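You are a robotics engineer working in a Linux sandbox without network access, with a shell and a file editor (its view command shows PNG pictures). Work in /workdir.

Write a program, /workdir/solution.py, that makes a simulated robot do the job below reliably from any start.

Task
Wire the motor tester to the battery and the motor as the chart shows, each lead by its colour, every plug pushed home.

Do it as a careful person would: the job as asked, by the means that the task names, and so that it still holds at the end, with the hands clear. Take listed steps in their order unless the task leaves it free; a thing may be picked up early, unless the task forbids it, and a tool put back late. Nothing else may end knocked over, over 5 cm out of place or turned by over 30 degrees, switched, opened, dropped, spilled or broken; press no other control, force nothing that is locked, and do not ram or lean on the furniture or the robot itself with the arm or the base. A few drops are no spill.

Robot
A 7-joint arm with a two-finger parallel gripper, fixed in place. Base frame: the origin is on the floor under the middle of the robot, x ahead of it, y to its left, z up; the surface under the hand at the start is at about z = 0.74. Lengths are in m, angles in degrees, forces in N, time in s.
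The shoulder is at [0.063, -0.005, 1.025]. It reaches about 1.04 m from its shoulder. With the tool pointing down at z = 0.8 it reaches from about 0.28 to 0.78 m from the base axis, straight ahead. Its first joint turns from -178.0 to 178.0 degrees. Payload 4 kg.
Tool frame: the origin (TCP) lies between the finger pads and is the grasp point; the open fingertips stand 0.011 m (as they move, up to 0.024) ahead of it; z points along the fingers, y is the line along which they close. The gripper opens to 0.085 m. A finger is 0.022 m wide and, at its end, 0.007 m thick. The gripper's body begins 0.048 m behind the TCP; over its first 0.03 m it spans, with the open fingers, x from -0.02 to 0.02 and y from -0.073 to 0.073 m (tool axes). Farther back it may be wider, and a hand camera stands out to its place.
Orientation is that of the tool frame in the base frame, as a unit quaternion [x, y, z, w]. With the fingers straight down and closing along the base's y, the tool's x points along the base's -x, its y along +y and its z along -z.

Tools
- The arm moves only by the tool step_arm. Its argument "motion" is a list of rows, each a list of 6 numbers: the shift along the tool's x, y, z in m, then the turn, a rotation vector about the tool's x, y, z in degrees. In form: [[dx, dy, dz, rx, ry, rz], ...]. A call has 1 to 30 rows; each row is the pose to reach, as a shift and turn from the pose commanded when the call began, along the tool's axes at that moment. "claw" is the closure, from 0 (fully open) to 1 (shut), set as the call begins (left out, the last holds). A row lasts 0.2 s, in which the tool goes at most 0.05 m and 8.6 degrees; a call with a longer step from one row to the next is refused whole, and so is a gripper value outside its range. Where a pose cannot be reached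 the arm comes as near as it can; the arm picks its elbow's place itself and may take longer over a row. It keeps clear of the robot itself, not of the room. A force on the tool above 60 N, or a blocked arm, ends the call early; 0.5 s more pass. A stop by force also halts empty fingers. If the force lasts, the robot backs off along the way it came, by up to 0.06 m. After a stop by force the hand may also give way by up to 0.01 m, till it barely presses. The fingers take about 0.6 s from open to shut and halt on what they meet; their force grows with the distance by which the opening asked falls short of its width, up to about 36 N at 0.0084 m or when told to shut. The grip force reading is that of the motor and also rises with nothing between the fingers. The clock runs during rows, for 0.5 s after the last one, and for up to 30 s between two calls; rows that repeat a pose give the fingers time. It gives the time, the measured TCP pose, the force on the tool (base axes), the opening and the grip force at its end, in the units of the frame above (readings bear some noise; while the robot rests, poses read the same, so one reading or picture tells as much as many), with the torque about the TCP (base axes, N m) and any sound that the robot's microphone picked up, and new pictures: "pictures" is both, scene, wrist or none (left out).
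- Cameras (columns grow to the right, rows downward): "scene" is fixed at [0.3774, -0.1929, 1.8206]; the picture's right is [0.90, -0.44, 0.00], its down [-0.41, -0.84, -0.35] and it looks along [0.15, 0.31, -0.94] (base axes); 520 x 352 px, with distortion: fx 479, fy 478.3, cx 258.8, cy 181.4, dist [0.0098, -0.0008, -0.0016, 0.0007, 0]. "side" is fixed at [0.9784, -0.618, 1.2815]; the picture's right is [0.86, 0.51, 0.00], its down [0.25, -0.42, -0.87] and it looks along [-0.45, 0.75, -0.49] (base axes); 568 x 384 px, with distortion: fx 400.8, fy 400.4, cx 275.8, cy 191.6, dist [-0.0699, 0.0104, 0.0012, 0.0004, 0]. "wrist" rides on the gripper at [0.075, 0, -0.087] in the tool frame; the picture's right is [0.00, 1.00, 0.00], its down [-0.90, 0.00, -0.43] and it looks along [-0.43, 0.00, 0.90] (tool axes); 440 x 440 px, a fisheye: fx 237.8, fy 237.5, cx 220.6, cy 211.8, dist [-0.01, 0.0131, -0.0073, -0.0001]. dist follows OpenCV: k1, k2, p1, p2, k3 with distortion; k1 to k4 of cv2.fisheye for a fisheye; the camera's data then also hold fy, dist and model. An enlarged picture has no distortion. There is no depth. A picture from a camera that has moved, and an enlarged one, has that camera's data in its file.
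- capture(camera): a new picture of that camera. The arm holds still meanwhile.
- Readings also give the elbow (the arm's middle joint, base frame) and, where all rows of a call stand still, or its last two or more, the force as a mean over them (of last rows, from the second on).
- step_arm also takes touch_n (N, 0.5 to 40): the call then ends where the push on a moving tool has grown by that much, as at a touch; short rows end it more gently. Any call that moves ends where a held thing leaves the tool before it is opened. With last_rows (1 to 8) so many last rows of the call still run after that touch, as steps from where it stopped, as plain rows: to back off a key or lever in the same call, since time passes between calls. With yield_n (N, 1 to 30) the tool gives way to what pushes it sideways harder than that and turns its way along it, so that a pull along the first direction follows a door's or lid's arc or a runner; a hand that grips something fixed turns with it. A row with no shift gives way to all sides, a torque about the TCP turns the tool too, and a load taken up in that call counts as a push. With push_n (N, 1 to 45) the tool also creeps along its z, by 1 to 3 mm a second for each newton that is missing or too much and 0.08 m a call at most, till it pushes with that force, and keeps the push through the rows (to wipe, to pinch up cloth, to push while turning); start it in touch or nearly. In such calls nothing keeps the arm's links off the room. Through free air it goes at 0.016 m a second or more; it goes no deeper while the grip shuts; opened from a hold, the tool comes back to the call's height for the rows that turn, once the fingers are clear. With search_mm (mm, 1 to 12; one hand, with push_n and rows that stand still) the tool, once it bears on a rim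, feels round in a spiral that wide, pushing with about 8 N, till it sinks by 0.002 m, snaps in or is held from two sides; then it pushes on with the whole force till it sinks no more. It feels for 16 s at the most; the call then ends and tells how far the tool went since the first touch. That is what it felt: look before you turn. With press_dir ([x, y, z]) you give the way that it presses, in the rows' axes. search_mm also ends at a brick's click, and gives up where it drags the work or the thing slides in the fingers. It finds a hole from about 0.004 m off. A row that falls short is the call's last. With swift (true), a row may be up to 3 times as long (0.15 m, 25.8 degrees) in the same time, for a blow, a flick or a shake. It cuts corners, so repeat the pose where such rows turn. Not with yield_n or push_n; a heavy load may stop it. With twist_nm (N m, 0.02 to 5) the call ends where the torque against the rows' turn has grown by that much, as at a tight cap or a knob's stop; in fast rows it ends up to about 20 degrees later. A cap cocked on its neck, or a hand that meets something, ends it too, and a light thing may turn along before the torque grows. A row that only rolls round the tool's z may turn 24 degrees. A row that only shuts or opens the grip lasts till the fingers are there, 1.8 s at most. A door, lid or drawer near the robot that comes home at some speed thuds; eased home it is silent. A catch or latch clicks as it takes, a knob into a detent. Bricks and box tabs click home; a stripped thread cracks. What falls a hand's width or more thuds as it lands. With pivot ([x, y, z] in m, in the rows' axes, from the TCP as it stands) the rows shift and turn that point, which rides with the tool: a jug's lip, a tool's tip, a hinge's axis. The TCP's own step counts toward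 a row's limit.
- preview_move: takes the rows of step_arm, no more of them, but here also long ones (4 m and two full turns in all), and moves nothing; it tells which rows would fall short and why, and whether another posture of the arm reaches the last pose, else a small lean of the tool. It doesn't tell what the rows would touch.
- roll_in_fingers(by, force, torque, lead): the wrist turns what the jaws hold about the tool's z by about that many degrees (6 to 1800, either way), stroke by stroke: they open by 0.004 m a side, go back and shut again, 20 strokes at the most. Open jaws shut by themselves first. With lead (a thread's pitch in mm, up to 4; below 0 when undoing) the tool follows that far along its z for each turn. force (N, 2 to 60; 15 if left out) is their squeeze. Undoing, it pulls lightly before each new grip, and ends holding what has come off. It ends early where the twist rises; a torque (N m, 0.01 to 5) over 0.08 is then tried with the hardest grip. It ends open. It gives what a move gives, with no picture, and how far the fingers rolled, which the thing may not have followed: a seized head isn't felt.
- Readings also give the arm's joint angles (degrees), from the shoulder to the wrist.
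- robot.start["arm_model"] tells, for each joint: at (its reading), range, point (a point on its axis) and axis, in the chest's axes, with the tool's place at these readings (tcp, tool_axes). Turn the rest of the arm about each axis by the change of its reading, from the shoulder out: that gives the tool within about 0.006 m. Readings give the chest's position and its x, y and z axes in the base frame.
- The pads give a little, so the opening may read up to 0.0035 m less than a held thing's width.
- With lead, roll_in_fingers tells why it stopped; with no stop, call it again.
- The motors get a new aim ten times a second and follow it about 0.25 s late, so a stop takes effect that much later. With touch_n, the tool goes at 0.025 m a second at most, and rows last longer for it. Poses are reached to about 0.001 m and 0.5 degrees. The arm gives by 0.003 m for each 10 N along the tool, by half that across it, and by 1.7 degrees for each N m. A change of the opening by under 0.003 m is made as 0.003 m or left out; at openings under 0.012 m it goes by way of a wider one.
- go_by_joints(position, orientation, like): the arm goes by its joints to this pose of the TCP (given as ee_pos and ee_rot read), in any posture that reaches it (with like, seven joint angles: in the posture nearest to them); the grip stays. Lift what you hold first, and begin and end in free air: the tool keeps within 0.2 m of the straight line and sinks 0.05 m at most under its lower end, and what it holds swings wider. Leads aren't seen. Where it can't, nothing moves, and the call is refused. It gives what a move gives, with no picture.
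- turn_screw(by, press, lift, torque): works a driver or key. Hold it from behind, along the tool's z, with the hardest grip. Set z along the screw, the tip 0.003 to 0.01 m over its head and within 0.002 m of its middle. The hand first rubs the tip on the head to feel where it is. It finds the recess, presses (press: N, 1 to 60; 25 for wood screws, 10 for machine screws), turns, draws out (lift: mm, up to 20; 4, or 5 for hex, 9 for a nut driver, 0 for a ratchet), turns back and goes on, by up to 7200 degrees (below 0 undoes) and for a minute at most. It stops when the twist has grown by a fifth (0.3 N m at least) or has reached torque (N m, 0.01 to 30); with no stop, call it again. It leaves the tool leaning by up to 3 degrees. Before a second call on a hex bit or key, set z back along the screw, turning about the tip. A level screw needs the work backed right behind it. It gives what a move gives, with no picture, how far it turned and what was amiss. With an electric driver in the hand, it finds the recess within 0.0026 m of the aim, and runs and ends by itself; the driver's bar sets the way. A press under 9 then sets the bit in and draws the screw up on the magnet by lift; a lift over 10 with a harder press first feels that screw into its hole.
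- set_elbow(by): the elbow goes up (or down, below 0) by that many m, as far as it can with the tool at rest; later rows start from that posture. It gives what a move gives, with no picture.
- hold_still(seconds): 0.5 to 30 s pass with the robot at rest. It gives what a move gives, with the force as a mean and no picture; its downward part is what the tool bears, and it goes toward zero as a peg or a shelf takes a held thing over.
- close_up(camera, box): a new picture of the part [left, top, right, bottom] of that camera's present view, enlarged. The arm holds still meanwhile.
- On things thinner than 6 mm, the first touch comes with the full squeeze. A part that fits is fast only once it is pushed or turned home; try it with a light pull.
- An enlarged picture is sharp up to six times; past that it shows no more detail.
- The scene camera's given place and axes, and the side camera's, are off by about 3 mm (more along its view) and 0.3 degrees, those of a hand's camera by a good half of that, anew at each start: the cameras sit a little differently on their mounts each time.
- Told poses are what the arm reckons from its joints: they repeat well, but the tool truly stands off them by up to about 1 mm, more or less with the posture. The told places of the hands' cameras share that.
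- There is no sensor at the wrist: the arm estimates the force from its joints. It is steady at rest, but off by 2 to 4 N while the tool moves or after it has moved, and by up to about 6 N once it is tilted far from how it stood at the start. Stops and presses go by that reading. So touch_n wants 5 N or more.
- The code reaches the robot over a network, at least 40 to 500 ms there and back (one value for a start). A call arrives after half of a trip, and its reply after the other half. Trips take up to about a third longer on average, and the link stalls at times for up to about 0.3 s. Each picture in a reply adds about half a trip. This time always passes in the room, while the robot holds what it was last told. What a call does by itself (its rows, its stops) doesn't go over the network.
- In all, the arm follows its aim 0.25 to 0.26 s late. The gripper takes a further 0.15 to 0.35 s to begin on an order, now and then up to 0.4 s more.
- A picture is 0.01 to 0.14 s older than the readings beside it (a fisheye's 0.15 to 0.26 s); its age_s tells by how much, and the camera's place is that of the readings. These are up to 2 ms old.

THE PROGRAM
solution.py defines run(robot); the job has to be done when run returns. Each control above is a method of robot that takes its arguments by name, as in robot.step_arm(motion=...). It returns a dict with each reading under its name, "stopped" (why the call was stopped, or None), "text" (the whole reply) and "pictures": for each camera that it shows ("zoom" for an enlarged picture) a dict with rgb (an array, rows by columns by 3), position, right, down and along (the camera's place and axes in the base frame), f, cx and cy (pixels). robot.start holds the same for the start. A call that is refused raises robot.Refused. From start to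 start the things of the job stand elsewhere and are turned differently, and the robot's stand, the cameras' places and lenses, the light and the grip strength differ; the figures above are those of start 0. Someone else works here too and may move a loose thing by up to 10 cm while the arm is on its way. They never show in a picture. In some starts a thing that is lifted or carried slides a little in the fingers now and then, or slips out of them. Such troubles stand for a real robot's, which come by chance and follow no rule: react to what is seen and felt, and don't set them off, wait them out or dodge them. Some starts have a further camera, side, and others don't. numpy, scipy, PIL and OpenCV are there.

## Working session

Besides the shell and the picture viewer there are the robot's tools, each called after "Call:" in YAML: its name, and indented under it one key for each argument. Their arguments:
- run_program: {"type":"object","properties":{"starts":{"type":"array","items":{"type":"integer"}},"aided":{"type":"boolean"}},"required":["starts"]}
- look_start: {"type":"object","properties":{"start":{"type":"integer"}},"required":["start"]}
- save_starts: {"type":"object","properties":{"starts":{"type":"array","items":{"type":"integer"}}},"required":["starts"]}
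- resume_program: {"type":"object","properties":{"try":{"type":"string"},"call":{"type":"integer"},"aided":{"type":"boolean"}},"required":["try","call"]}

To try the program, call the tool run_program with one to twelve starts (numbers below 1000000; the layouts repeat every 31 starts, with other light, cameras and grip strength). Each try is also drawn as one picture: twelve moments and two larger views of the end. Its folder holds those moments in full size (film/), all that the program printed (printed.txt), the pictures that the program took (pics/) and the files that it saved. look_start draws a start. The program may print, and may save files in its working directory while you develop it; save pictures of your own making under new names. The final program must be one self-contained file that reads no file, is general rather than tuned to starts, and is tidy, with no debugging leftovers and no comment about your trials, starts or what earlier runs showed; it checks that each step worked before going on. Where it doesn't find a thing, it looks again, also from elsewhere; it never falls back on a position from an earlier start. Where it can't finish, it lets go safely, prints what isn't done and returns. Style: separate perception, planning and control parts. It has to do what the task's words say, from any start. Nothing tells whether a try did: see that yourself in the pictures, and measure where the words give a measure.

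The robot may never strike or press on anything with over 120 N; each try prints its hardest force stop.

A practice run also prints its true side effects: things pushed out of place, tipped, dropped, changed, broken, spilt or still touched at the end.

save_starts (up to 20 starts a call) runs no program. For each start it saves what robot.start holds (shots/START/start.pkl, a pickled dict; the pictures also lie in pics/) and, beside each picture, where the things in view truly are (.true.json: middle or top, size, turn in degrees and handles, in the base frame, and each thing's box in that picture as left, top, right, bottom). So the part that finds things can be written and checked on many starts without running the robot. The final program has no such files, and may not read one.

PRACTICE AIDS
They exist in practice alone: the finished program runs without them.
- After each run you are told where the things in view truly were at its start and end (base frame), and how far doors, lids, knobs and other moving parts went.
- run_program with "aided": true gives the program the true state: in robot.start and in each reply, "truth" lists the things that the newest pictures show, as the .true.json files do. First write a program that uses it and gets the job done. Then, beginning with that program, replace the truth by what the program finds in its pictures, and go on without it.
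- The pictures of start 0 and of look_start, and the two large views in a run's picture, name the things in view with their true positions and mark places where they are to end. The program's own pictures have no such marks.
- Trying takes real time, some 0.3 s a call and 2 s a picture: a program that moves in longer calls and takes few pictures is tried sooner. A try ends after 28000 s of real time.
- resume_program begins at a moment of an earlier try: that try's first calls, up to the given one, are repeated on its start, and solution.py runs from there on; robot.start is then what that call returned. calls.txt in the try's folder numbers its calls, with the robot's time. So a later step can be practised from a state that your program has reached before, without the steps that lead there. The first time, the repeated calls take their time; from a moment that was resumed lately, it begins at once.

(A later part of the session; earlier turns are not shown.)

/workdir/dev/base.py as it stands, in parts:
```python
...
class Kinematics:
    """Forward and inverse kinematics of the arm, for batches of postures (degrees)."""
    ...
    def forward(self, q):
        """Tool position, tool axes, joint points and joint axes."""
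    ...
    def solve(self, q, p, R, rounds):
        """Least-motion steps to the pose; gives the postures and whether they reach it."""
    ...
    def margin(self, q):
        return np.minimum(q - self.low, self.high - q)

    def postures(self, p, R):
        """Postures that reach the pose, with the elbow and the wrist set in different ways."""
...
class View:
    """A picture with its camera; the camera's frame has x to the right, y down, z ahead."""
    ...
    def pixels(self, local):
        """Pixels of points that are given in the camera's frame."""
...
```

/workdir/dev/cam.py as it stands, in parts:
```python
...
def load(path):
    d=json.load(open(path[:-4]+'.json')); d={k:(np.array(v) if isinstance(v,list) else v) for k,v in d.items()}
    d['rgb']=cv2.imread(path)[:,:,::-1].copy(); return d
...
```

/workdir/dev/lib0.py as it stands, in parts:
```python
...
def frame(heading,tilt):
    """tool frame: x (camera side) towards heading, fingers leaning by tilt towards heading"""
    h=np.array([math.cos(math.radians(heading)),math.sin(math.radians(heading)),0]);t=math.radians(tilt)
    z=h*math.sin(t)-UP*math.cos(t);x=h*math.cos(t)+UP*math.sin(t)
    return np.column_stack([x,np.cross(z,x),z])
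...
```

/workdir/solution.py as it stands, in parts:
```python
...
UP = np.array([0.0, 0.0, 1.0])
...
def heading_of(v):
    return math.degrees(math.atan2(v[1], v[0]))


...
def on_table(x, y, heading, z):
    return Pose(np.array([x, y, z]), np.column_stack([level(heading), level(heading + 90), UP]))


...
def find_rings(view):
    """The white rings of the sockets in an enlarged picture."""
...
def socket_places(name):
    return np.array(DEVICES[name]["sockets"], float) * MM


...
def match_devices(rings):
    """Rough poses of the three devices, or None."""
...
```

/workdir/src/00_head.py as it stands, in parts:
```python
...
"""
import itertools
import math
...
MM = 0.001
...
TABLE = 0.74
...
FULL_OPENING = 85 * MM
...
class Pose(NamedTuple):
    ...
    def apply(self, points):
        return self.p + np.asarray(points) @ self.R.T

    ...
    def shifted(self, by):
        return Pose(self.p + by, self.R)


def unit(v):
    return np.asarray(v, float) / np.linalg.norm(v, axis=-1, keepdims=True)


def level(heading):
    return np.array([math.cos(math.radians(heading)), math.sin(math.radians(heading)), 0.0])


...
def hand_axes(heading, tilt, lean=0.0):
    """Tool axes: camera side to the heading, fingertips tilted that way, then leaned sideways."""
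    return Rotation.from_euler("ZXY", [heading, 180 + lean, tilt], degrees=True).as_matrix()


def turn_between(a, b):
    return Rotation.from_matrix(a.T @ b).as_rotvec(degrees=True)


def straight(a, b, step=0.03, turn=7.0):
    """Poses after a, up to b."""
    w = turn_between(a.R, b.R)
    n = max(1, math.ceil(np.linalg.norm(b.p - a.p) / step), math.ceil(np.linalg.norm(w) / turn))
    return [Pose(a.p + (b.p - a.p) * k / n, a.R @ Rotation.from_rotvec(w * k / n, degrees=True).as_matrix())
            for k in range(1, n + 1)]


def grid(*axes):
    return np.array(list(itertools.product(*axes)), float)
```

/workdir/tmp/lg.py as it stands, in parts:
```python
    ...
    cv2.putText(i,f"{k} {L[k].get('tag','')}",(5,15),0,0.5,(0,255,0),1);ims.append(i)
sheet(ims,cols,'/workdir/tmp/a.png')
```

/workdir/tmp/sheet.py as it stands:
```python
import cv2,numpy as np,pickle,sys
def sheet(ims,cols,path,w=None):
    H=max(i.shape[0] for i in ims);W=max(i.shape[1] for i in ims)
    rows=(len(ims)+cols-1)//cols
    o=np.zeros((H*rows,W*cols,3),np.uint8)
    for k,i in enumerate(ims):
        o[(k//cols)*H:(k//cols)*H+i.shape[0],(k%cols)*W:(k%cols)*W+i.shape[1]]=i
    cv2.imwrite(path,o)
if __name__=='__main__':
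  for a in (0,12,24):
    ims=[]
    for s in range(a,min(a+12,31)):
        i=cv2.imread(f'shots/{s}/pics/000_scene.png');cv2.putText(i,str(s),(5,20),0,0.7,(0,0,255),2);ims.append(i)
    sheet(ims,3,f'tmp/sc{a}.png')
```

View /workdir/tmp/sc0.png

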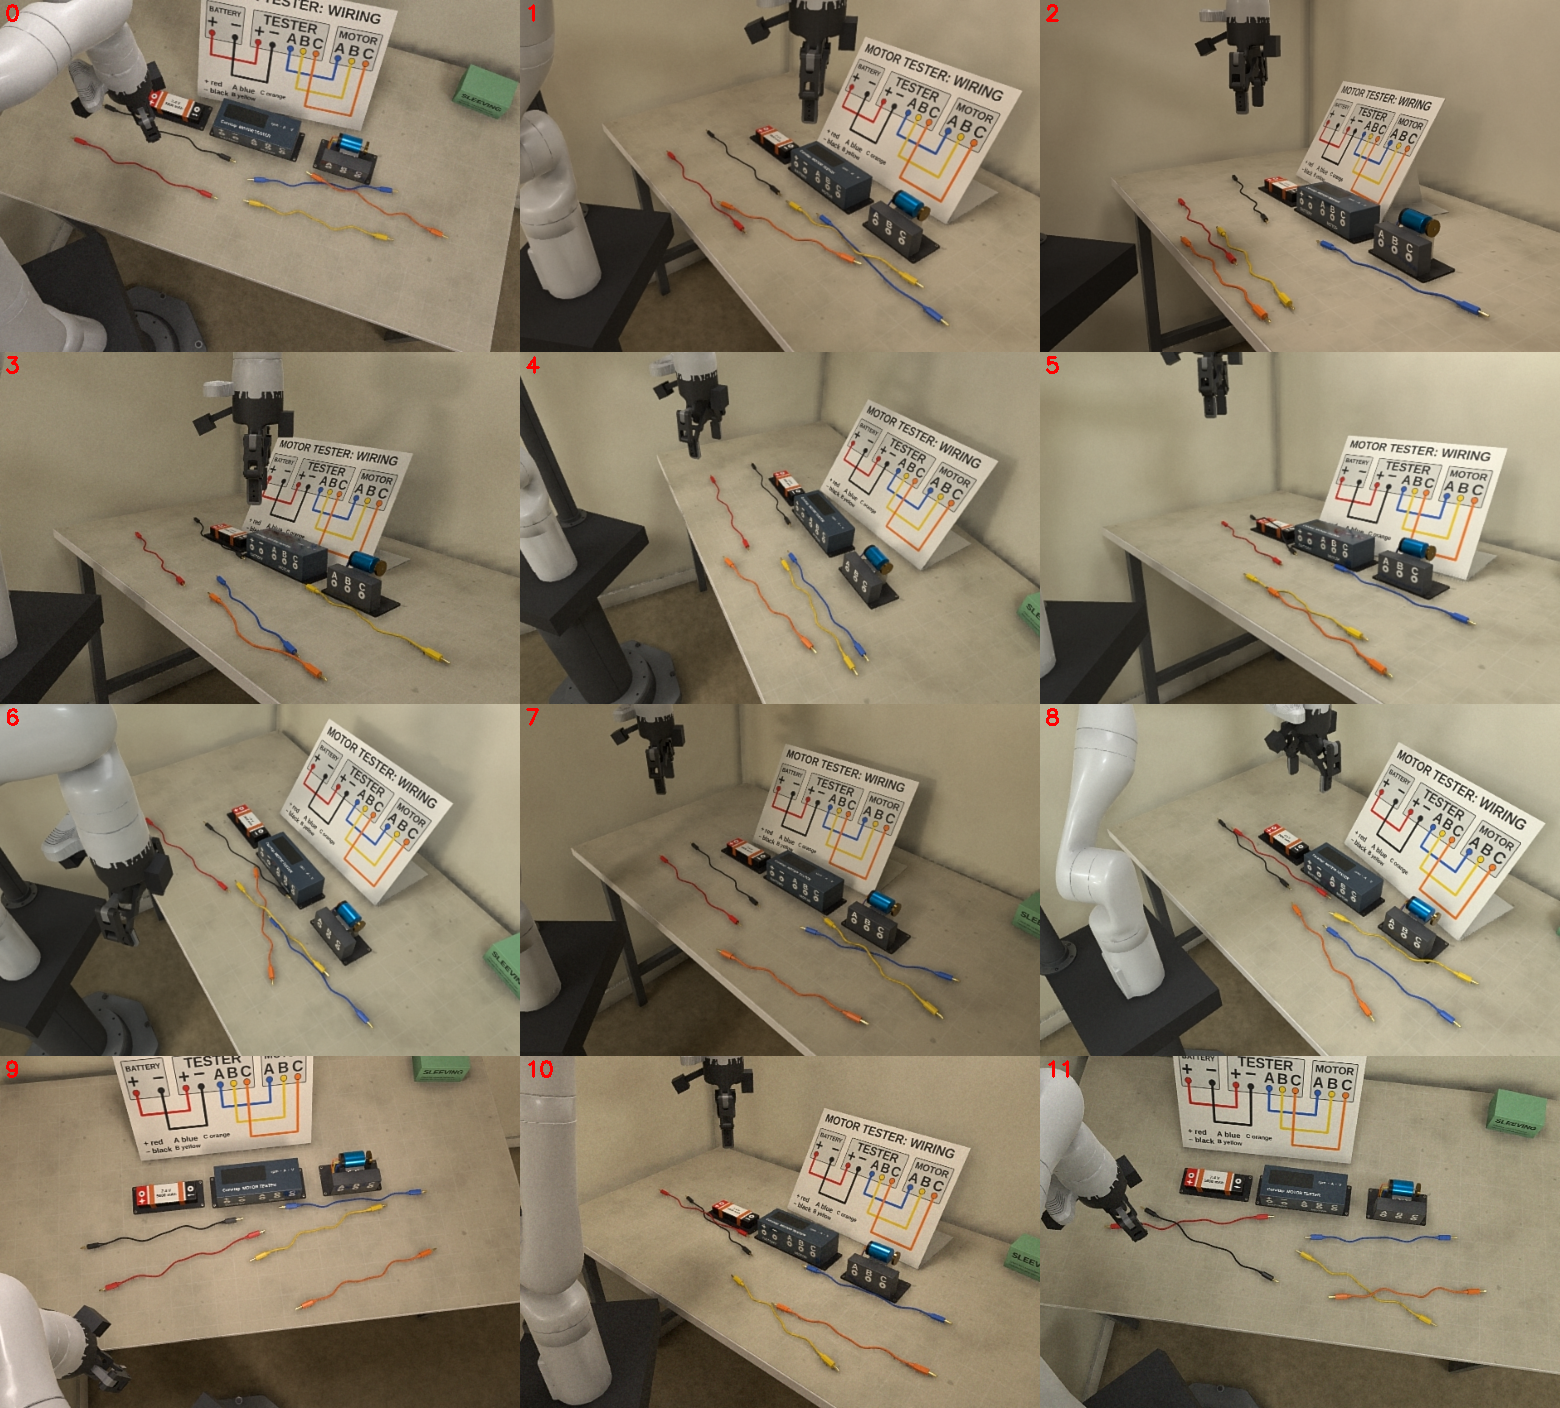

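```bash
cd /workdir && python -c "
import pickle
L=pickle.load(open('runs/011_start19/log.pkl','rb'))
for k,z in enumerate(L): print(k,z['tag'],z['rgb'].shape,z['f'],z.get('age_s'),[x for x in z if x not in('rgb',)] if k in (0,1) else '')
"; cat runs/011_start19/calls.txt | cut -c1-150 | head -50; cat dev/e4.py
```

```text
0 raw (440, 440, 3) 237.8 0.227 ['position', 'right', 'down', 'along', 'f', 'cx', 'cy', 'fy', 'dist', 'model', 'age_s', 'tag']
1 look (440, 440, 3) 598.0 0.208 ['position', 'right', 'down', 'along', 'f', 'cx', 'cy', 'age_s', 'tag']
2 look (440, 440, 3) 804.3 0.231 
3 look (440, 440, 3) 805.9 0.219 
4 look (440, 440, 3) 602.9 0.216 
5 look (440, 440, 3) 737.2 0.233 
6 look (440, 440, 3) 973.7 0.22 
7 look (440, 440, 3) 974.9 0.217 
8 look (440, 440, 3) 741.9 0.211 
9 raw (440, 440, 3) 237.8 0.225 
10 look (440, 440, 3) 598.0 0.205 
11 look (440, 440, 3) 804.3 0.232 
12 look (440, 440, 3) 805.9 0.23 
13 look (440, 440, 3) 602.9 0.207 
14 look (440, 440, 3) 737.2 0.231 
15 look (440, 440, 3) 973.7 0.215 
16 look (440, 440, 3) 974.9 0.219 
17 look (440, 440, 3) 741.9 0.216 
18 motor (440, 440, 3) 803.5 0.225 
19 motor (440, 440, 3) 803.5 0.228 
20 tester (440, 440, 3) 495.2 0.204 
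21 tester (440, 440, 3) 495.2 0.208 
22 battery (440, 440, 3) 620.6 0.233 
23 battery (440, 440, 3) 620.6 0.204 
24 chart (440, 440, 3) 361.0 0.202 
25 tester (440, 440, 3) 398.4 0.232 
26 motor (440, 440, 3) 655.5 0.221 
27 over (440, 440, 3) 231.7 0.208 
28 over (440, 440, 3) 432.0 0.232 
29 over (440, 440, 3) 231.7 0.222 
30 over (440, 440, 3) 426.7 0.226 
31 over (440, 440, 3) 637.8 0.216 
32 over (440, 440, 3) 430.6 0.23 
1 3.9 s go_by_joints
2 3.9 s capture
3 4.0 s close_up
4 4.1 s close_up
5 4.2 s close_up
6 4.3 s close_up
7 4.5 s close_up
8 4.6 s close_up
9 4.7 s close_up
10 4.9 s close_up
11 7.2 s go_by_joints
12 7.3 s capture
13 7.3 s close_up
14 7.5 s close_up
15 7.6 s close_up
16 7.8 s close_up
17 7.8 s close_up
18 8.0 s close_up
19 8.2 s close_up
20 8.3 s close_up
21 11.9 s go_by_joints
22 11.9 s close_up
23 20.5 s go_by_joints
24 20.6 s close_up
25 25.2 s go_by_joints
26 25.2 s close_up
27 29.1 s go_by_joints
28 29.2 s close_up
29 35.1 s go_by_joints
30 35.2 s close_up
31 39.3 s go_by_joints
32 39.4 s close_up
33 49.1 s go_by_joints
34 49.2 s close_up
35 56.8 s go_by_joints
36 56.9 s close_up
37 61.4 s go_by_joints
38 61.5 s close_up
39 69.5 s go_by_joints
40 69.5 s close_up
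41 69.6 s close_up
42 69.7 s close_up
43 69.7 s close_up
44 69.8 s close_up
45 69.9 s close_up
Rotation=Rot
def rep(a,tag):
    known=('clock','ee_','contact_f','mean f','torque','width','grasp_f','joint','elbow','chest')
    print(tag,'t',a.last['clock'],a.p,a.q,a.last['contact_force'],a.last['width'],[l[:90] for l in a.last['text'].split('\n') if not l.startswith(known)])
def plugs(truth,col):
    lead=[t for t in truth if t['name']==col+' lead'][0];out=[]
    for t in truth:
        if t['name']==col+' plug':
            c=np.array(t['centre']);e=min(lead['corners'],key=lambda k:np.linalg.norm(k-c));out.append((c,unit((c-e)*[1,1,0])))
    return out
def run(robot):
    a=Arm(robot);n=np.array([0.706,0.708,0]);R=frame(45.1,20)
    a.move(a.p+UP*0.002+n*0.008,R,hold=1)
    a.take(robot.step_arm(motion=[[0]*6]*10,push_n=20,search_mm=4,press_dir=list(R.T@n),pivot=[0.012,0,0.026]));rep(a,'search');print(Rot.from_matrix(a.R@R.T).as_rotvec(degrees=True))
    a.grip(0.022);rep(a,'open');a.move(a.p+UP*0.12-n*0.02);a.zoom_at('side',np.array([0.45,0.3,0.76]),60,'rel')
    c,d=plugs(robot.capture(camera='scene')['truth'],'red')[0];hd=math.degrees(math.atan2(d[1],d[0]));print(c,hd)
    th=45;R=frame(hd,th);t=math.radians(th)
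    corner=np.array([-0.011,0,0.0235]);body=c*[1,1,0]+[0,0,0.7455]-d*0.005
    p=body-d*0.003-UP*0.0047-R@corner
    a.joints(p+[0,0,0.12],R,[2,62,-55,116,5,19,88]);rep(a,'pre')
    a.grip(0.024)
    a.move(p+[0,0,0.04],R,hold=2);a.zoom_at('wrist',c,50,'pre')
    a.move(p,R,step=0.01,hold=2);a.move(p,R,hold=1);rep(a,'at');a.zoom_at('side',c,32,'at')
    a.grip(0);rep(a,'grip');a.zoom_at('wrist',c,50,'grip')
    tip=a.R.T@(body+d*0.029-a.p);ax=a.R.T@d
    a.move(p+[0,0,0.08]+np.array([0.03,0.0,0]),R,hold=2);rep(a,'lift');a.zoom_at('wrist',a.p+a.R@(tip-ax*0.02),50,'lift')
    S=np.array([0.452,0.4277,0.7705])-0.057*np.array([0.704,-0.710,0])
    R2=frame(180+25,-45)
    a.move(S+UP*0.06-R2@tip-n*0.03,R2,hold=1);rep(a,'over')
    a.move(S+UP*0.02-R2@tip,R2,hold=2);a.zoom_at('wrist',a.p+a.R@(tip-ax*0.01),60,'over');a.zoom_at('side',S,45,'over');a.zoom_at('scene',S,60,'over')
    a.move(S+UP*0.003-R2@tip,R2,hold=1);a.move(S+UP*0.003-R2@tip,R2,hold=2);rep(a,'near');a.zoom_at('wrist',a.p+a.R@(tip-ax*0.01),50,'near')
    a.take(robot.step_arm(motion=[[0]*6]*10,push_n=20,search_mm=4,press_dir=list(ax)));rep(a,'search');print(Rot.from_matrix(a.R@R2.T).as_rotvec(degrees=True))
    a.zoom_at('wrist',a.p+a.R@(tip-ax*0.02),50,'in');a.zoom_at('side',S,32,'in')
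    a.grip(0.022);a.move(a.p-a.R[:,2]*0.08);rep(a,'away');a.zoom_at('side',S,70,'away')
    a.save()
```

```bash
cd /workdir && python - <<'E'
import pickle,cv2,sys
sys.path.insert(0,'tmp')
from sheet import sheet
ims=[]
for r in ('005_start0','008_start0','009_start0'):
    L=pickle.load(open(f'runs/{r}/log.pkl','rb'))
    for k,z in enumerate(L):
        if z['rgb'].shape[:2]==(440,440):
            i=z['rgb'][:,:,::-1].copy();i=cv2.resize(i,(330,330),interpolation=cv2.INTER_AREA);cv2.putText(i,f"{r[:3]} {k} {z['tag']}",(5,15),0,0.5,(0,255,0),1);ims.append(i)
print(len(ims));sheet(ims[:16],4,'tmp/a.png')
E
```

```text
18
```

View /workdir/tmp/a.png

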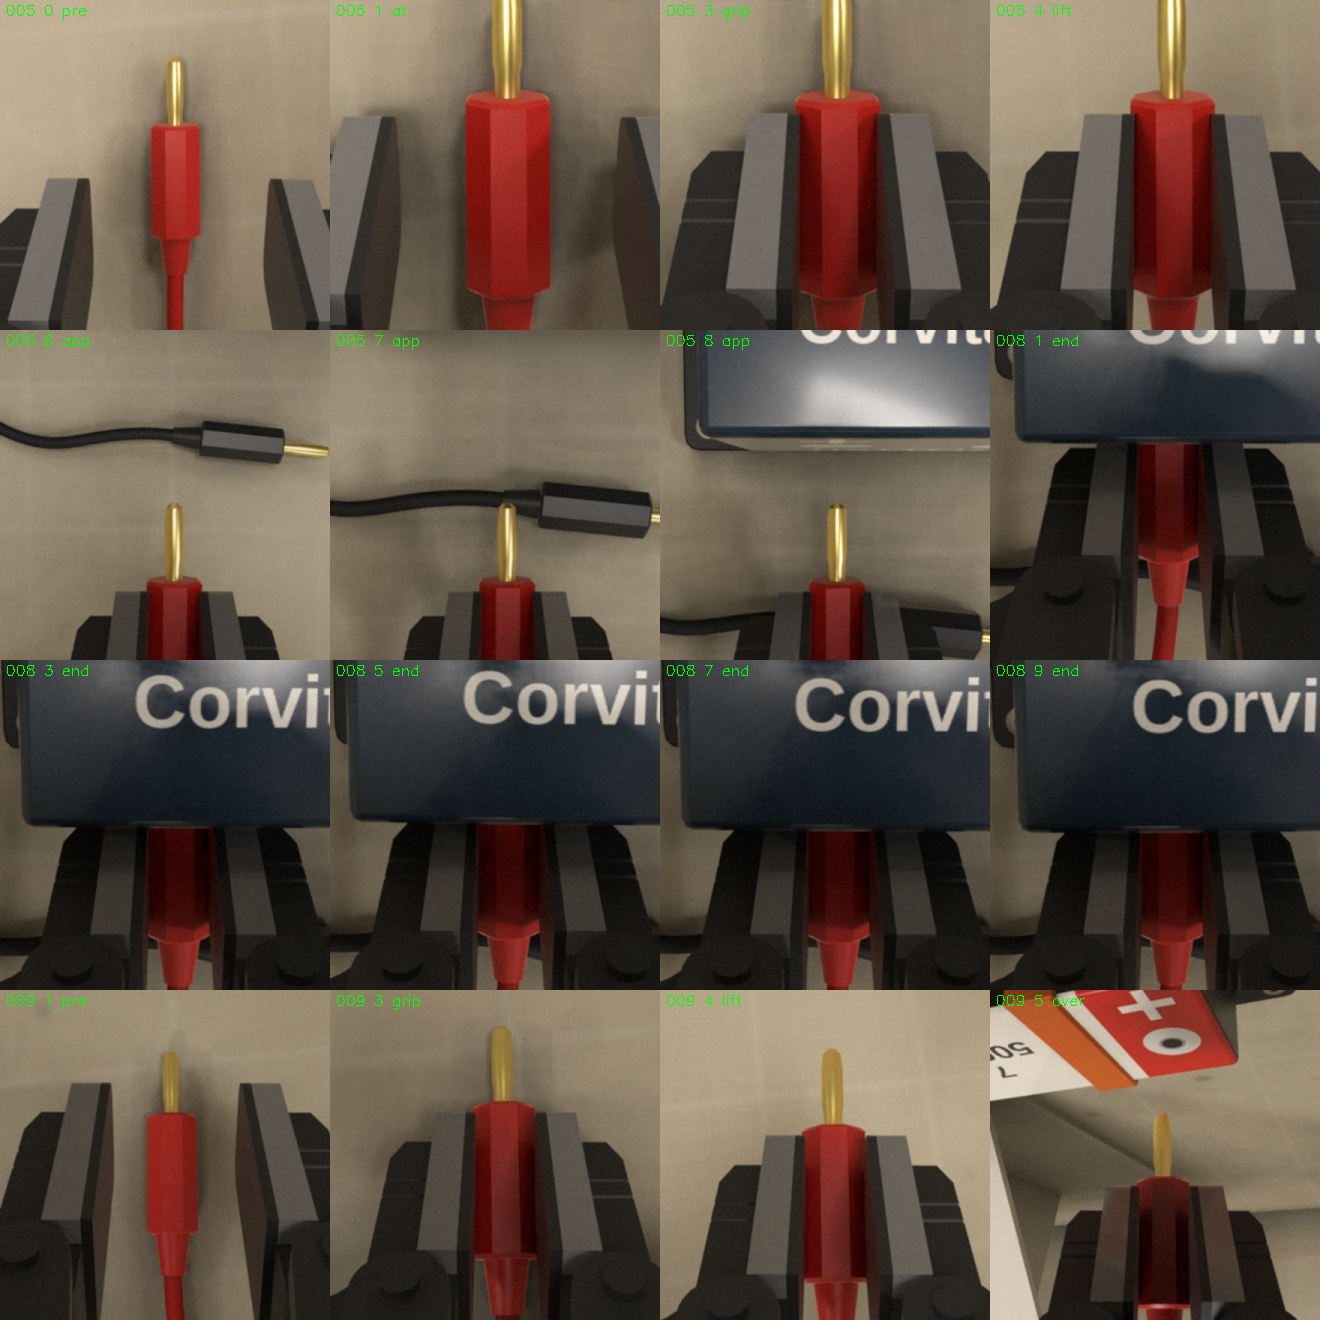

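```bash
cd /workdir && python - <<'E'
import pickle,cv2,sys,numpy as np
sys.path.insert(0,'tmp')
from sheet import sheet
ims=[]
for s in (0,3,12,19):
    L=pickle.load(open(f'runs/011_start{s}/log.pkl','rb'))
    ims+=[z['rgb'][:,:,::-1] for z in L if z['tag']=='chart']+[z['rgb'][:,:,::-1] for z in L if z['tag']=='over'][4:5]
sheet(ims,4,'tmp/a.png')
st=pickle.load(open('shots/0/start.pkl','rb'));m=st['arm_model']
for k in m: print(k,np.round(m[k],3).tolist())
E
```

```text
at [32.85, 15.77, -10.68, 90.48, 3.02, 74.05, 136.0]
range [[-175.0, 175.0], [-126.0, 126.0], [-175.0, 175.0], [2.0, 145.0], [-175.0, 175.0], [-117.0, 117.0], [-175.0, 175.0]]
point [[0.06, 0.0, -0.128], [0.063, -0.004, 0.0], [0.114, 0.021, 0.202], [0.158, 0.057, 0.405], [0.298, 0.2, 0.348], [0.371, 0.271, 0.319], [0.371, 0.271, 0.152]]
axis [[0.0, 0.0, 1.0], [-0.542, 0.84, 0.0], [-0.228, -0.147, -0.962], [-0.683, 0.729, 0.05], [-0.692, -0.667, 0.275], [-0.694, 0.72, -0.0], [0.0, 0.0, 1.0]]Traceback (most recent call last):
  File "<stdin>", line 10, in <module>
    return _wrapfunc(a, 'round', decimals=decimals, out=out)
    return _wrapit(obj, method, *args, **kwds)
    result = getattr(arr, method)(*args, **kwds)
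numpy._core._exceptions._UFuncOutputCastingError: Cannot cast ufunc 'multiply' output from dtype('float64') to dtype('bool') with casting rule 'same_kind'
```

View /workdir/tmp/a.png

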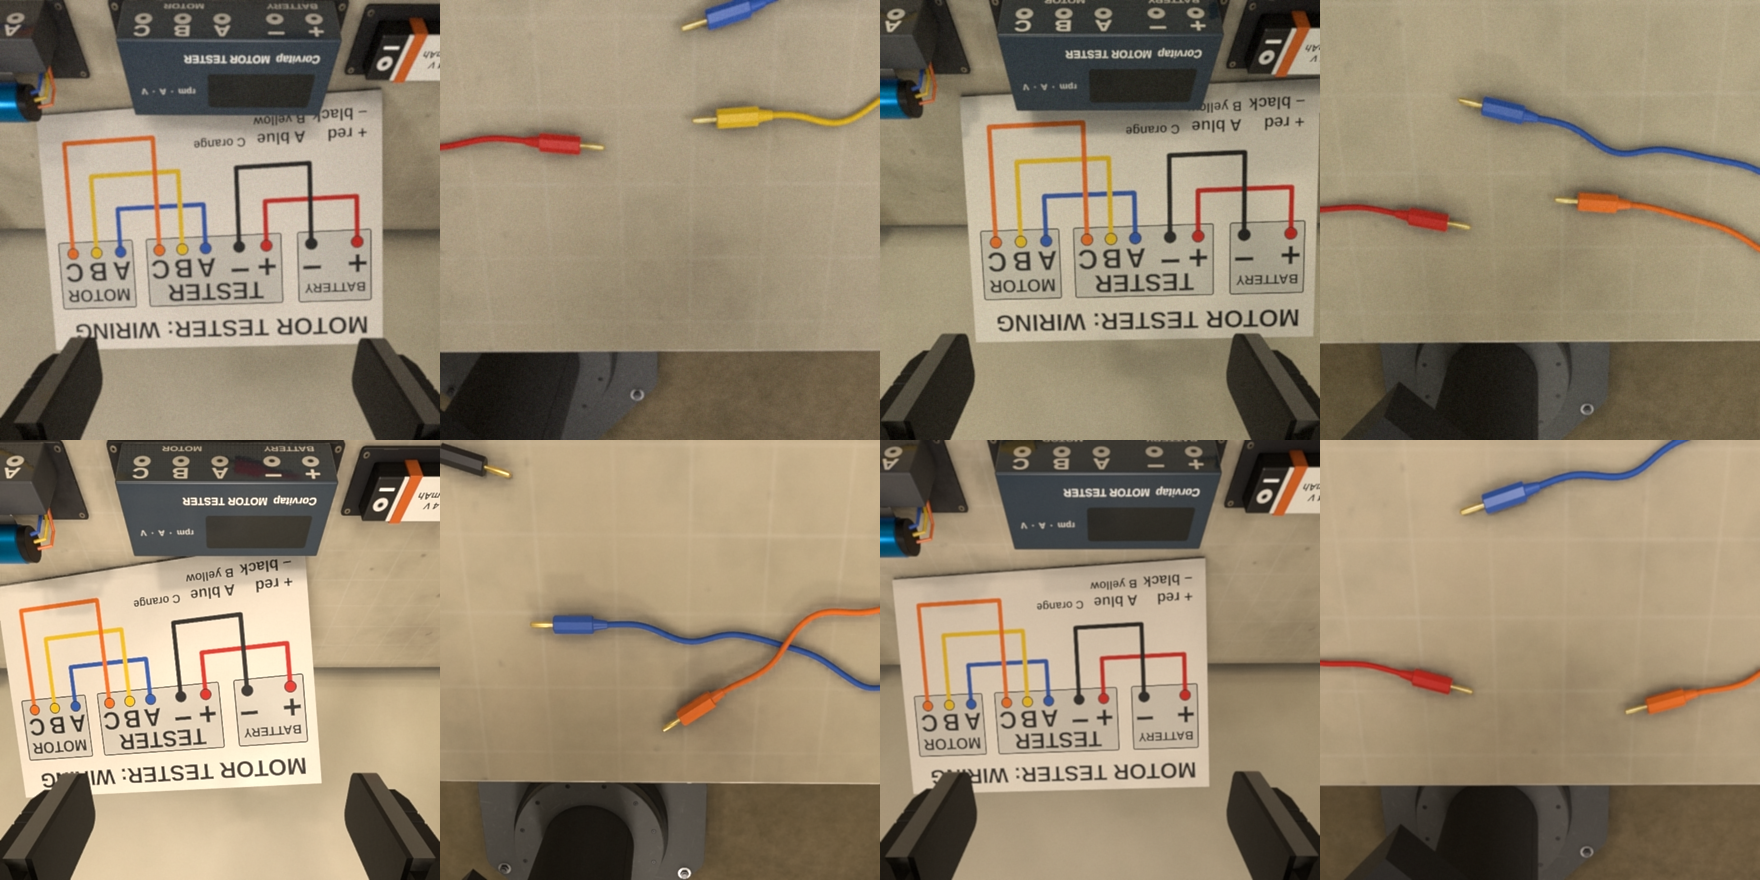

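```bash
cd /workdir && cat > src/11_hand.py <<'E'
class Block(NamedTuple):
    """A box between two corners that are given in the frame of its pose."""
    pose: Pose
    low: np.ndarray
    high: np.ndarray

    def distance(self, points):
        local = self.pose.local(points)
        gaps = np.maximum(self.low - local, local - self.high)
        return np.linalg.norm(np.maximum(gaps, 0), axis=-1) + np.minimum(gaps.max(axis=-1), 0)

    def corners(self):
        return self.pose.apply(grid(*zip(self.low, self.high)))


def block(pose, x0, x1, y0, y1, z0, z1):
    """A block with its bounds in mm."""
    return Block(pose, np.array([x0, y0, z0]) * MM, np.array([x1, y1, z1]) * MM)


def clearance(points, blocks):
    return min((b.distance(points).min() for b in blocks), default=math.inf)


@functools.cache
def hand_points(opening):
    """Points on the outside of the fingers, the gripper's body and the cameras, in the tool frame."""
    half, points = opening / MM / 2, []
    for z in (23.5, 19.5, 13, 7, 1, -5, -10, -15, -20, -28, -36, -46, -58, -70, -82):
        wide = np.interp(z, (-46, -36, -5, 1), (20, 14, 14, 11))
        outer = np.interp(z, (-82, -70, -20, -5, 19.5, 23.5), (45, 66, half + 33, half + 15, half + 14, half + 7))
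        points.append(grid((-wide, 0, wide), (-outer, -half, half, outer), (z,)))
    points.append([[*(47 * level(angle)[:2]), z] for angle in range(0, 360, 30) for z in range(-95, -200, -25)])
    points.append(grid((-57, -33), (-15, 0, 15), (-75, -98, -122)))
    points.append(grid((60, 79, 98), (-20, 0, 20), (-78, -100, -122)))
    points.append(grid((35, 58, 82), (-47, -24, 0, 24, 47), (-128, -152, -175)))
    return np.vstack(points) * MM
E
sed -i 's/^import itertools/import functools\nimport itertools/' src/00_head.py
grep -h "preview" -A3 runs/*/printed.txt | head -20; python - <<'E'
import pickle
st=pickle.load(open('/workdir/shots/0/start.pkl','rb'));print(st.keys());print(st['text'][:600])
E
```

```text
dict_keys(['stopped', 'text', 'clock', 'ee_pos', 'ee_rot', 'contact_force', 'torque', 'width', 'grasp_force', 'joint angles', 'elbow', 'chest position', 'chest axes', 'pictures', 'arm_model'])
clock: 0.0
ee_pos: [0.371, 0.2713, 1.0343]
ee_rot: [0.0, 1.0, 0.0, 0.0]
contact_force: [0.0, 0.0, 0.0]
torque: [0.0, 0.0, 0.0]
width: 0.0853
grasp_force: 0.1
joint angles: [32.9, 15.8, -10.7, 90.5, 3.0, 74.0, 136.0]
elbow: [0.1581, 0.0571, 1.43]
chest position: [-0.0, -0.0001, 1.025]
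chest axes: [[1.0, 0.0, 0.0], [0.0, 1.0, 0.0], [0.0, 0.0, 1.0]]
```

```bash
cd /workdir && for s in 8 29 19; do echo == $s; cut -c1-300 runs/011_start$s/printed.txt | head -20; done; python - <<'E'
import pickle,numpy as np
for s in range(31):
    st=pickle.load(open(f'/workdir/shots/{s}/start.pkl','rb'));print(s,st['ee_pos'],np.round(st['joint angles']).astype(int).tolist(),st['chest position'][2],end=' | ')
    if s%2: print()
E
```

```text
== 8
20 6 False
55 6 False
refused it found no way there; nothing moved
-15 6 False
== 29
refused it found no way there; nothing moved
20 0 False
refused it found no way there; nothing moved
55 0 False
refused it found no way there; nothing moved
-15 0 False
== 19
20 22 False
55 38 True
refused it found no way there; nothing moved
0 [0.371, 0.2713, 1.0343] [33, 16, -11, 90, 3, 74, 136] 1.025 | 1 [0.4767, 0.1007, 1.0846] [-24, 26, -60, 79, 22, 87, 146] 1.0246 | 
2 [0.3888, 0.276, 1.0147] [30, 19, -13, 90, 4, 72, 136] 1.0248 | 3 [0.4997, 0.0876, 1.0029] [-21, 29, -50, 87, 23, 74, 148] 1.0249 | 
4 [0.4166, 0.1938, 1.0566] [2, 17, -36, 88, 10, 78, 142] 1.0248 | 5 [0.2938, 0.3538, 1.0922] [58, 15, 3, 80, -1, 85, 124] 1.0249 | 
6 [0.4591, -0.0169, 1.1027] [125, -42, 79, 84, 42, 102, 140] 1.0249 | 7 [0.28, 0.3648, 1.0292] [57, 17, -2, 89, 1, 74, 121] 1.0249 | 
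8 [0.4822, -0.0457, 1.0662] [-141, -43, -84, 82, -44, 100, -129] 1.0248 | 9 [0.1378, 0.3503, 1.0938] [77, 6, 0, 91, 0, 83, 103] 1.0249 | 
10 [0.3367, 0.3127, 1.074] [47, 15, -1, 84, 0, 81, 131] 1.0248 | 11 [0.2881, 0.3584, 1.0517] [56, 16, -2, 86, 1, 78, 122] 1.0249 | 
12 [0.2102, 0.3115, 1.1107] [64, 4, -1, 90, 0, 86, 116] 1.0247 | 13 [0.3602, 0.2559, 1.0244] [30, 14, -12, 95, 3, 71, 136] 1.0247 | 
14 [0.44, -0.1339, 1.1109] [2, 12, 28, 81, -6, 88, -154] 1.0249 | 15 [0.4648, -0.0335, 1.0595] [123, -44, 82, 90, 43, 96, 141] 1.025 | 
16 [0.3376, 0.3123, 1.0575] [48, 15, -1, 87, 0, 78, 132] 1.0248 | 17 [0.4426, 0.1249, 1.0187] [-14, 20, -43, 94, 14, 72, 148] 1.0248 | 
18 [0.4593, 0.151, 1.0375] [-13, 24, -50, 86, 19, 78, 142] 1.0248 | 19 [0.1875, 0.4199, 1.035] [72, 18, -1, 86, 0, 75, 107] 1.0249 | 
20 [0.4591, 0.0259, 1.0807] [-45, 39, -92, 85, 39, 95, 137] 1.0251 | 21 [0.4979, 0.0903, 1.0664] [-25, 30, -63, 78, 27, 87, 145] 1.0249 | 
22 [0.3393, 0.3106, 1.0101] [48, 17, 0, 93, 0, 70, 132] 1.0247 | 23 [0.5417, -0.0451, 1.0132] [21, 29, 43, 81, -20, 78, -157] 1.0248 | 
24 [0.5242, 0.0499, 1.0133] [-27, 33, -56, 82, 28, 79, 150] 1.0249 | 25 [0.4528, -0.08, 1.0615] [6, 13, 23, 90, -5, 78, -163] 1.0248 | 
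26 [0.1904, 0.4188, 1.0147] [72, 19, 0, 89, 0, 72, 107] 1.0248 | 27 [0.4118, 0.0896, 1.1118] [-41, 22, -79, 86, 21, 90, 143] 1.0248 | 
28 [0.4208, -0.1856, 1.0976] [-1, 14, 34, 83, -8, 85, -144] 1.0246 | 29 [0.2259, -0.3008, 1.1067] [-60, 4, 1, 91, 0, 85, -119] 1.0247 | 
30 [0.5379, 0.0689, 1.0079] [-22, 35, -54, 79, 28, 79, 148] 1.0249 | 
```

```bash
cd /workdir && python - <<'E'
import json,glob,numpy as np
for s in range(31):
    T=[t for f in sorted(glob.glob(f'shots/{s}/pics/*.true.json')) for t in json.load(open(f))['things'] if t['name']=='wiring chart'][0]
    y=T['yaw'];n=np.array([-np.sin(np.radians(y)),np.cos(np.radians(y))]);c=np.array(T['centre'][:2])
    if n@c<0:n=-n
    a=c-0.19*n
    print(s,'r %.2f az %.0f n %.0f perp %.2f'%(np.hypot(*a),np.degrees(np.arctan2(a[1],a[0])),np.degrees(np.arctan2(n[1],n[0])),a@n),end=' | ')
    if s%4==3:print()
E
```

```text
0 r 0.65 az 21 n 50 perp 0.57 | Traceback (most recent call last):
  File "<stdin>", line 3, in <module>
IndexError: list index out of range
```

```bash
cd /workdir && cat tmp/stat.py; python - <<'E'
import json,glob,numpy as np
for s in range(31):
    A=[t for f in sorted(glob.glob(f'shots/{s}/pics/*.true.json')) for t in json.load(open(f))['things']]
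    T=[t for t in A if 'chart' in t['name']]
    if not T: print(s,sorted({t['name'] for t in A if 'plug' not in t['name'] and 'lead' not in t['name']}),end=' | ');continue
    T=T[0]
    y=T['yaw'];n=np.array([-np.sin(np.radians(y)),np.cos(np.radians(y))]);c=np.array(T['centre'][:2])
    if n@c<0:n=-n
    a=c-0.19*n
    print(s,'r %.2f az %.0f n %.0f perp %.2f'%(np.hypot(*a),np.degrees(np.arctan2(a[1],a[0])),np.degrees(np.arctan2(n[1],n[0])),a@n),end=' | ')
E
```

```text
import json,pickle,numpy as np,glob
for s in range(31):
    d=pickle.load(open(f'shots/{s}/start.pkl','rb'))
    th={}
    for f in glob.glob(f'shots/{s}/pics/*.true.json'):
        for t in json.load(open(f))['things']:
            th[(t['name'],tuple(t['centre']))]=t
    ch=([t for t in th.values() if t['name']=='wiring chart']+[dict(centre=0,yaw=0)])[0]
    pl=np.array([t['centre'] for t in th.values() if 'plug' in t['name']])
    r=np.hypot(pl[:,0]-0.06,pl[:,1])
    L=[]
    for c in 'red black blue yellow orange'.split():
        p=np.array([t['centre'] for t in th.values() if t['name']==c+' plug'])
        L.append(round(np.linalg.norm(p[0]-p[1]),3) if len(p)==2 else None)
    print(s,d['ee_pos'],np.round(d['ee_rot'],2),d['chest position'],'chart',ch['centre'],ch['yaw'],'r %.2f %.2f'%(r.min(),r.max()),'z',pl[:,2].min(),pl[:,2].max(),[float(x) for x in L if x],list(d['pictures']), set(t['name'] for t in th.values() if 'plug' not in t['name'] and 'lead' not in t['name'])-{'wiring chart'})
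0 r 0.65 az 21 n 50 perp 0.57 | 1 [] | 2 r 0.67 az 51 n 38 perp 0.65 | 3 [] | 4 [] | 5 [] | 6 [] | 7 [] | 8 r 0.59 az -16 n -9 perp 0.59 | 9 [] | 10 [] | 11 [] | 12 [] | 13 [] | 14 [] | 15 [] | 16 [] | 17 r 0.68 az 20 n 46 perp 0.61 | 18 r 0.64 az 27 n 34 perp 0.64 | 19 [] | 20 [] | 21 [] | 22 r 0.63 az 33 n 40 perp 0.63 | 23 r 0.60 az 2 n -7 perp 0.59 | 24 [] | 25 [] | 26 [] | 27 [] | 28 [] | 29 [] | 30 [] | 
```

```bash
cd /workdir && python - <<'E'
import pickle,numpy as np
L=pickle.load(open('runs/011_start19/log.pkl','rb'))
for z in L[:4]: print(z['position'],z['along'],z['right'],z['cx'],z['cy'])
E
cat > src/30_plan.py <<'E'
# ======================================================================================
# Planning
# ======================================================================================

TRAVEL_HEIGHT = TABLE + 0.29
WRIST_BACK = 0.285
WRIST_REACH = 0.68
POLE = np.array([-0.08, 0.0])


class Route(NamedTuple):
    """The way to a goal: by the joints to a pose high over the table, and from there straight down."""
    high: Pose
    posture: np.ndarray
    goal: Pose
    cost: float


class Reach:
    """Finds postures and routes for the arm."""

    def __init__(self, start):
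        self.kinematics = Kinematics(start)
        self.shoulder = self.kinematics.points[1] * [1, 0, 1]

    def high_pose(self, pose):
        """The pose over this one from which the arm can swing without meeting anything."""
        p = np.array([*pose.p[:2], max(pose.p[2], TRAVEL_HEIGHT)])
        for _ in range(round((p[2] - pose.p[2]) / 0.01)):
            wrist = p - WRIST_BACK * pose.R[:, 2] - self.shoulder
            if np.linalg.norm(wrist) > WRIST_REACH:
                p -= 0.01 * unit(wrist * [1, 1, 0])
        return Pose(p, pose.R)

    def ease(self, q):
        """How far the postures are from the joints' limits, the stand's pole and the table (about degrees)."""
        elbow = self.kinematics.forward(q)[2][:, 3]
        return np.min([self.kinematics.margin(q).min(axis=1),
                       300 * (np.linalg.norm(elbow[:, :2] - POLE, axis=1) - 0.13),
                       100 * (elbow[:, 2] - TABLE - 0.2)], axis=0)

    def follow(self, q, poses):
        """The postures at the end of a path, and their least ease on the way."""
        least = self.ease(q)
        for pose in poses:
            q, reached = self.kinematics.solve(q, *pose, rounds=2)
            least = np.where(reached, np.minimum(least, self.ease(q)), -math.inf)
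        return q, least

    def routes(self, now, goal, onward=()):
        """Routes to the goal in postures that can go on along the onward poses."""
        q, high = self.kinematics.postures(*goal), self.high_pose(goal)
        if not len(q):
            return []
        top, ease = self.follow(q, straight(goal, high, step=0.05))
        ease = np.minimum(ease, self.follow(q, onward)[1])
        costs = np.maximum(0, 20 - ease) + 0.03 * np.abs(top - now).max(axis=1) + 0.03 * np.abs(q[:, 2])
        return [Route(high, top[k], goal, costs[k]) for k in np.flatnonzero(ease > 4)]


def plan_view(reach, now, mount, eye, target, heading):
    """Routes that bring the camera to about the eye, with its side of the hand to about the heading."""
    routes = []
    for inward in (0.0, 0.06, -0.06, 0.12, 0.18):
        place = eye - inward * unit(eye * [1, 1, 0])
        ray = target - place
        for turn in (0, 25, -25, 50, -50):
            slant = math.degrees(math.atan2(ray @ level(heading + turn), -ray[2]))
            axes = hand_axes(heading + turn, np.clip(0, slant - 5, slant + 20))
            routes += [route._replace(cost=route.cost + 0.1 * abs(turn) + 100 * abs(inward))
                       for route in reach.routes(now, Pose(place - axes @ mount.p, axes))]
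        if len(routes) > 5 and min(route.cost for route in routes) < 15:
            break
    return sorted(routes, key=lambda route: route.cost)

E
cat > src/40_control.py <<'E'
# ======================================================================================
# Control
# ======================================================================================

class Arm:
    """Moves the robot, takes its pictures, and keeps its latest readings."""

    def __init__(self, robot):
        self.robot = robot
        self.pops = 0
        self.note(robot.start)
        self.wrist = View(robot.start["pictures"]["wrist"])
        self.mount = Pose(self.pose.local(self.wrist.pose.p), self.pose.R.T @ self.wrist.pose.R)
        self.camera_error = Pose(np.zeros(3), np.eye(3))

    def note(self, reply):
        self.pose = Pose(np.array(reply["ee_pos"]), Rotation.from_quat(reply["ee_rot"]).as_matrix())
        self.joints = np.array(reply["joint angles"])
        self.width = reply["width"]
        self.stopped = reply["stopped"]
        self.heard = " ".join(line for line in reply["text"].splitlines() if line.startswith("heard"))
        self.pops += "pop" in self.heard
        self.steady = False

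    def rows(self, poses):
        return [[*self.pose.local(pose.p).tolist(), *turn_between(self.pose.R, pose.R).tolist()] for pose in poses]

    def follow(self, poses, **options):
        """Goes along the poses, and tells whether nothing stopped the arm."""
        for first in range(0, len(poses), 20):
            self.note(self.robot.step_arm(motion=self.rows(poses[first:first + 20]), **options))
            if self.stopped:
                return False
        return True

    def move(self, pose, step=0.03, **options):
        return self.follow(straight(self.pose, pose, step) + [pose], **options)

    def grip(self, opening):
        self.note(self.robot.step_arm(motion=[[0.0] * 6], claw=1 - opening / FULL_OPENING))

    def swing(self, route):
        """Goes by the joints to the high pose of a route, and tells whether the robot found a way."""
        try:
            self.note(self.robot.go_by_joints(position=route.high.p.tolist(), like=route.posture.tolist(),
                                              orientation=Rotation.from_matrix(route.high.R).as_quat().tolist()))
        except self.robot.Refused:
            return False
        return not self.stopped

    def close_up(self, point, radius):
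        """An enlarged picture from the hand's camera of what lies within the radius round a point."""
        if not self.steady:
            self.note(self.robot.hold_still(seconds=0.5))
            self.steady = True
        local = self.mount.local(self.pose.local(point))
        size = self.wrist.rgb.shape[0]
        half = round(np.clip(self.wrist.focal[0] * math.atan2(radius, np.linalg.norm(local)), size / 12, size / 2))
        u, v = np.clip(self.wrist.pixels(local).round(), half, size - half).astype(int).tolist()
        view = View(self.robot.close_up(camera="wrist", box=[u - half, v - half, u + half, v + half])["pictures"]["zoom"])
        view.pose = view.pose.then(self.camera_error)
        return view

E
python - <<'E'
s=open('/workdir/src/00_head.py').read()
s=s.replace('''        return Pose(self.p + by, self.R)
''','''        return Pose(self.p + by, self.R)

    def then(self, other):
        return Pose(self.apply(other.p), self.R @ other.R)

    def inverse(self):
        return Pose(-self.p @ self.R, self.R.T)
''')
open('/workdir/src/00_head.py','w').write(s)
E
```

```text
[0.282  0.1015 1.14  ] [ 0.7717  0.2838 -0.5692] [-0.3436  0.9391  0.0023] 220.6 211.8
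[0.282  0.1016 1.14  ] [ 0.7716  0.2836 -0.5694] [-0.3436  0.9392  0.0021] 624.9 534.8
[0.282  0.1016 1.14  ] [ 0.7716  0.2835 -0.5695] [-0.3436  0.9392  0.002 ] 387.4 582.8
[0.282  0.1017 1.14  ] [ 0.7715  0.2835 -0.5695] [-0.3436  0.9391  0.0019] 56.6 583.1
```

```bash
cd /workdir && cat > src/22_bench.py <<'E'
def refine_devices(rough, rings):
    """The device poses and the error of the camera's mount that fit all sightings of the sockets best.

    Also gives, for each device, the sightings that agree with the fit.
    """
    sightings = []
    for name, pose in rough.items():
        for place in socket_places(name):
            near = [ring for ring in rings if np.linalg.norm((ring.point - pose.apply(place))[:2]) < 8 * MM]
            sightings += [(name, place, ring) for ring in near]

    def unpack(x):
        poses = {name: on_table(*(pose.p[:2] + MM * x[4 * k:4 * k + 2]), heading_of(pose.R[:, 0]) + x[4 * k + 2],
                                TABLE + MM * x[4 * k + 3]) for k, (name, pose) in enumerate(rough.items())}
        return poses, Pose(MM * x[-6:-3], Rotation.from_rotvec(x[-3:], degrees=True).as_matrix())

    def misses(x):
        poses, error = unpack(x)
        local = [error.local(ring.view.pose.local(poses[name].apply(place))) for name, place, ring in sightings]
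        return np.array([(ring.view.pixels(p) - ring.pixel) * p[2] / ring.view.focal
                         for p, (_, _, ring) in zip(local, sightings)]).reshape(-1, 2)

    spread = np.array([30, 30, 20, 0.5] * len(rough) + [1.2] * 3 + [0.15] * 3)
    fit = least_squares(lambda x: np.append(misses(x) / (0.5 * MM), x / spread), 0 * spread, loss="soft_l1")
    agreeing = [s for s, miss in zip(sightings, misses(fit.x)) if np.linalg.norm(miss) < 1.5 * MM]
    return *unpack(fit.x), {name: [ring for n, _, ring in agreeing if n == name] for name in rough}


E
cat > dev/harness.py <<'E'

# ---------------- dev harness (never part of the final file) ----------------
import pickle, inspect, time as _time, traceback
LOG = []
NOTE = {}
_close_up = Arm.close_up
def _logged_close_up(self, point, radius):
    view = _close_up(self, point, radius)
    told = view.pose.then(self.camera_error.inverse())
    stack = [f.function for f in inspect.stack(0)[1:5] if not f.function.startswith('<')]
    LOG.append(dict(jpg=cv2.imencode('.png', view.rgb)[1], position=told.p, right=told.R[:, 0], down=told.R[:, 1], along=told.R[:, 2],
                    f=view.focal[0], cx=view.centre[0], cy=view.centre[1], tag=NOTE.get('tag') or stack[0], stack=stack, tp=self.pose.p, tR=self.pose.R, q=self.joints,
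                    error=tuple(self.camera_error), width=self.width, call=NOTE.get('calls', 0), point=np.array(point), what=NOTE.get('what')))
    return view
Arm.close_up = _logged_close_up
class _Robot:
    def __init__(s, r): s.r = r; s.start = r.start; s.Refused = r.Refused
    def __getattr__(s, name):
        f = getattr(s.r, name)
        def call(**kw):
            try: out = f(**kw)
            except s.r.Refused as e:
                print('   REFUSED', name, str(e)[:150]); raise
            NOTE['calls'] = NOTE.get('calls', 0) + 1
            if 'clock' in out: NOTE['clock'] = out['clock']
            return out
        return call
_run = run
def run(robot):
    t = _time.process_time()
    try: _run(_Robot(robot))
    except Exception: print(traceback.format_exc()[-1500:])
    finally:
        pickle.dump(dict(pics=LOG, note=NOTE), open('log.pkl', 'wb'))
        print('cpu %.0f s, clock %s, calls %s, pics %d' % (_time.process_time() - t, NOTE.get('clock'), NOTE.get('calls'), len(LOG)))
E
cat > dev/survey2.py <<'E'
def run(robot):
    arm=Arm(robot);reach=Reach(robot.start)
    def look(eye,target,heading):
        for route in plan_view(reach,arm.joints,arm.mount,eye,target,heading)[:6]:
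            if arm.pose.p[2]<TRAVEL_HEIGHT-0.005: arm.move(reach.high_pose(arm.pose),step=0.04)
            if arm.swing(route):
                if np.linalg.norm(route.goal.p-route.high.p)>0.002: arm.move(route.goal,step=0.04)
                if np.abs(arm.pose.p-route.goal.p).max()>0.003 or arm.stopped: print('off',arm.pose.p-route.goal.p,arm.stopped)
                return True
        print('no view',eye);return False
    rings=[];poses=None;NOTE['tag']='look'
    for az in (25,65,-15):
        if not look(level(az)*0.37+UP*(TABLE+0.35),level(az)*0.63+UP*0.774,az+90): continue
        for off in (-0.27,-0.09,0.09,0.27):
            rings+=find_rings(arm.close_up(level(az)*0.62+level(az+90)*off+UP*0.774,0.13))
        poses=match_devices(rings);print(az,len(rings),poses is not None,end=';')
        if poses: break
    if not poses: return
    T=poses['tester'];n=heading_of(T.R[:,1]);NOTE['rough']={k:tuple(v) for k,v in poses.items()}
    C={k:poses[k].apply(socket_places(k).mean(0)) for k in poses}
    names=['battery','tester','motor'];near=[]
    for side,order in ((90,names),(-90,names[::-1])):
        for name in order:
            NOTE['tag']='dev'
            if not look(poses[name].apply([0,-0.22,0.33]),C[name],n+side): continue
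            for other in names:
                if np.linalg.norm(C[other]-C[name])<0.3: near+=find_rings(arm.close_up(C[other],0.105))
    poses,err,ok=refine_devices(poses,near);NOTE['poses']={k:tuple(v) for k,v in poses.items()};NOTE['err']=tuple(err)
    print([len(v) for v in ok.values()],len(near))
    for name in names:
        NOTE['tag']='close'
        if look(poses[name].apply([0,-0.15,0.21]),C[name],n+170): arm.close_up(C[name],0.105)
    NOTE['tag']='chart'
    if look(T.apply([0,-0.12,0.38]),T.apply([0,0.22,0.13]),n+150): arm.close_up(T.apply([0,0.2,0.13]),0.3)
    for x in (0.2,-0.22):
        NOTE['tag']='over'
        if look(T.apply([x,-0.13,0.4]),T.apply([x,-0.13,0]),n):
            for dy in (-0.03,-0.22):
                for dx in (-0.13,0.13): arm.close_up(T.apply([x+dx,dy,0]),0.12)
E
cat > dev/mk.sh <<'E'
#!/bin/bash
# mk.sh [extra files]: sources + extra + harness -> solution.py
cd /workdir; cat src/*.py "$@" dev/harness.py > solution.py; python -c "import ast;ast.parse(open('solution.py').read())"
E
chmod +x dev/mk.sh; dev/mk.sh dev/survey2.py
```

```text
(no output)
```

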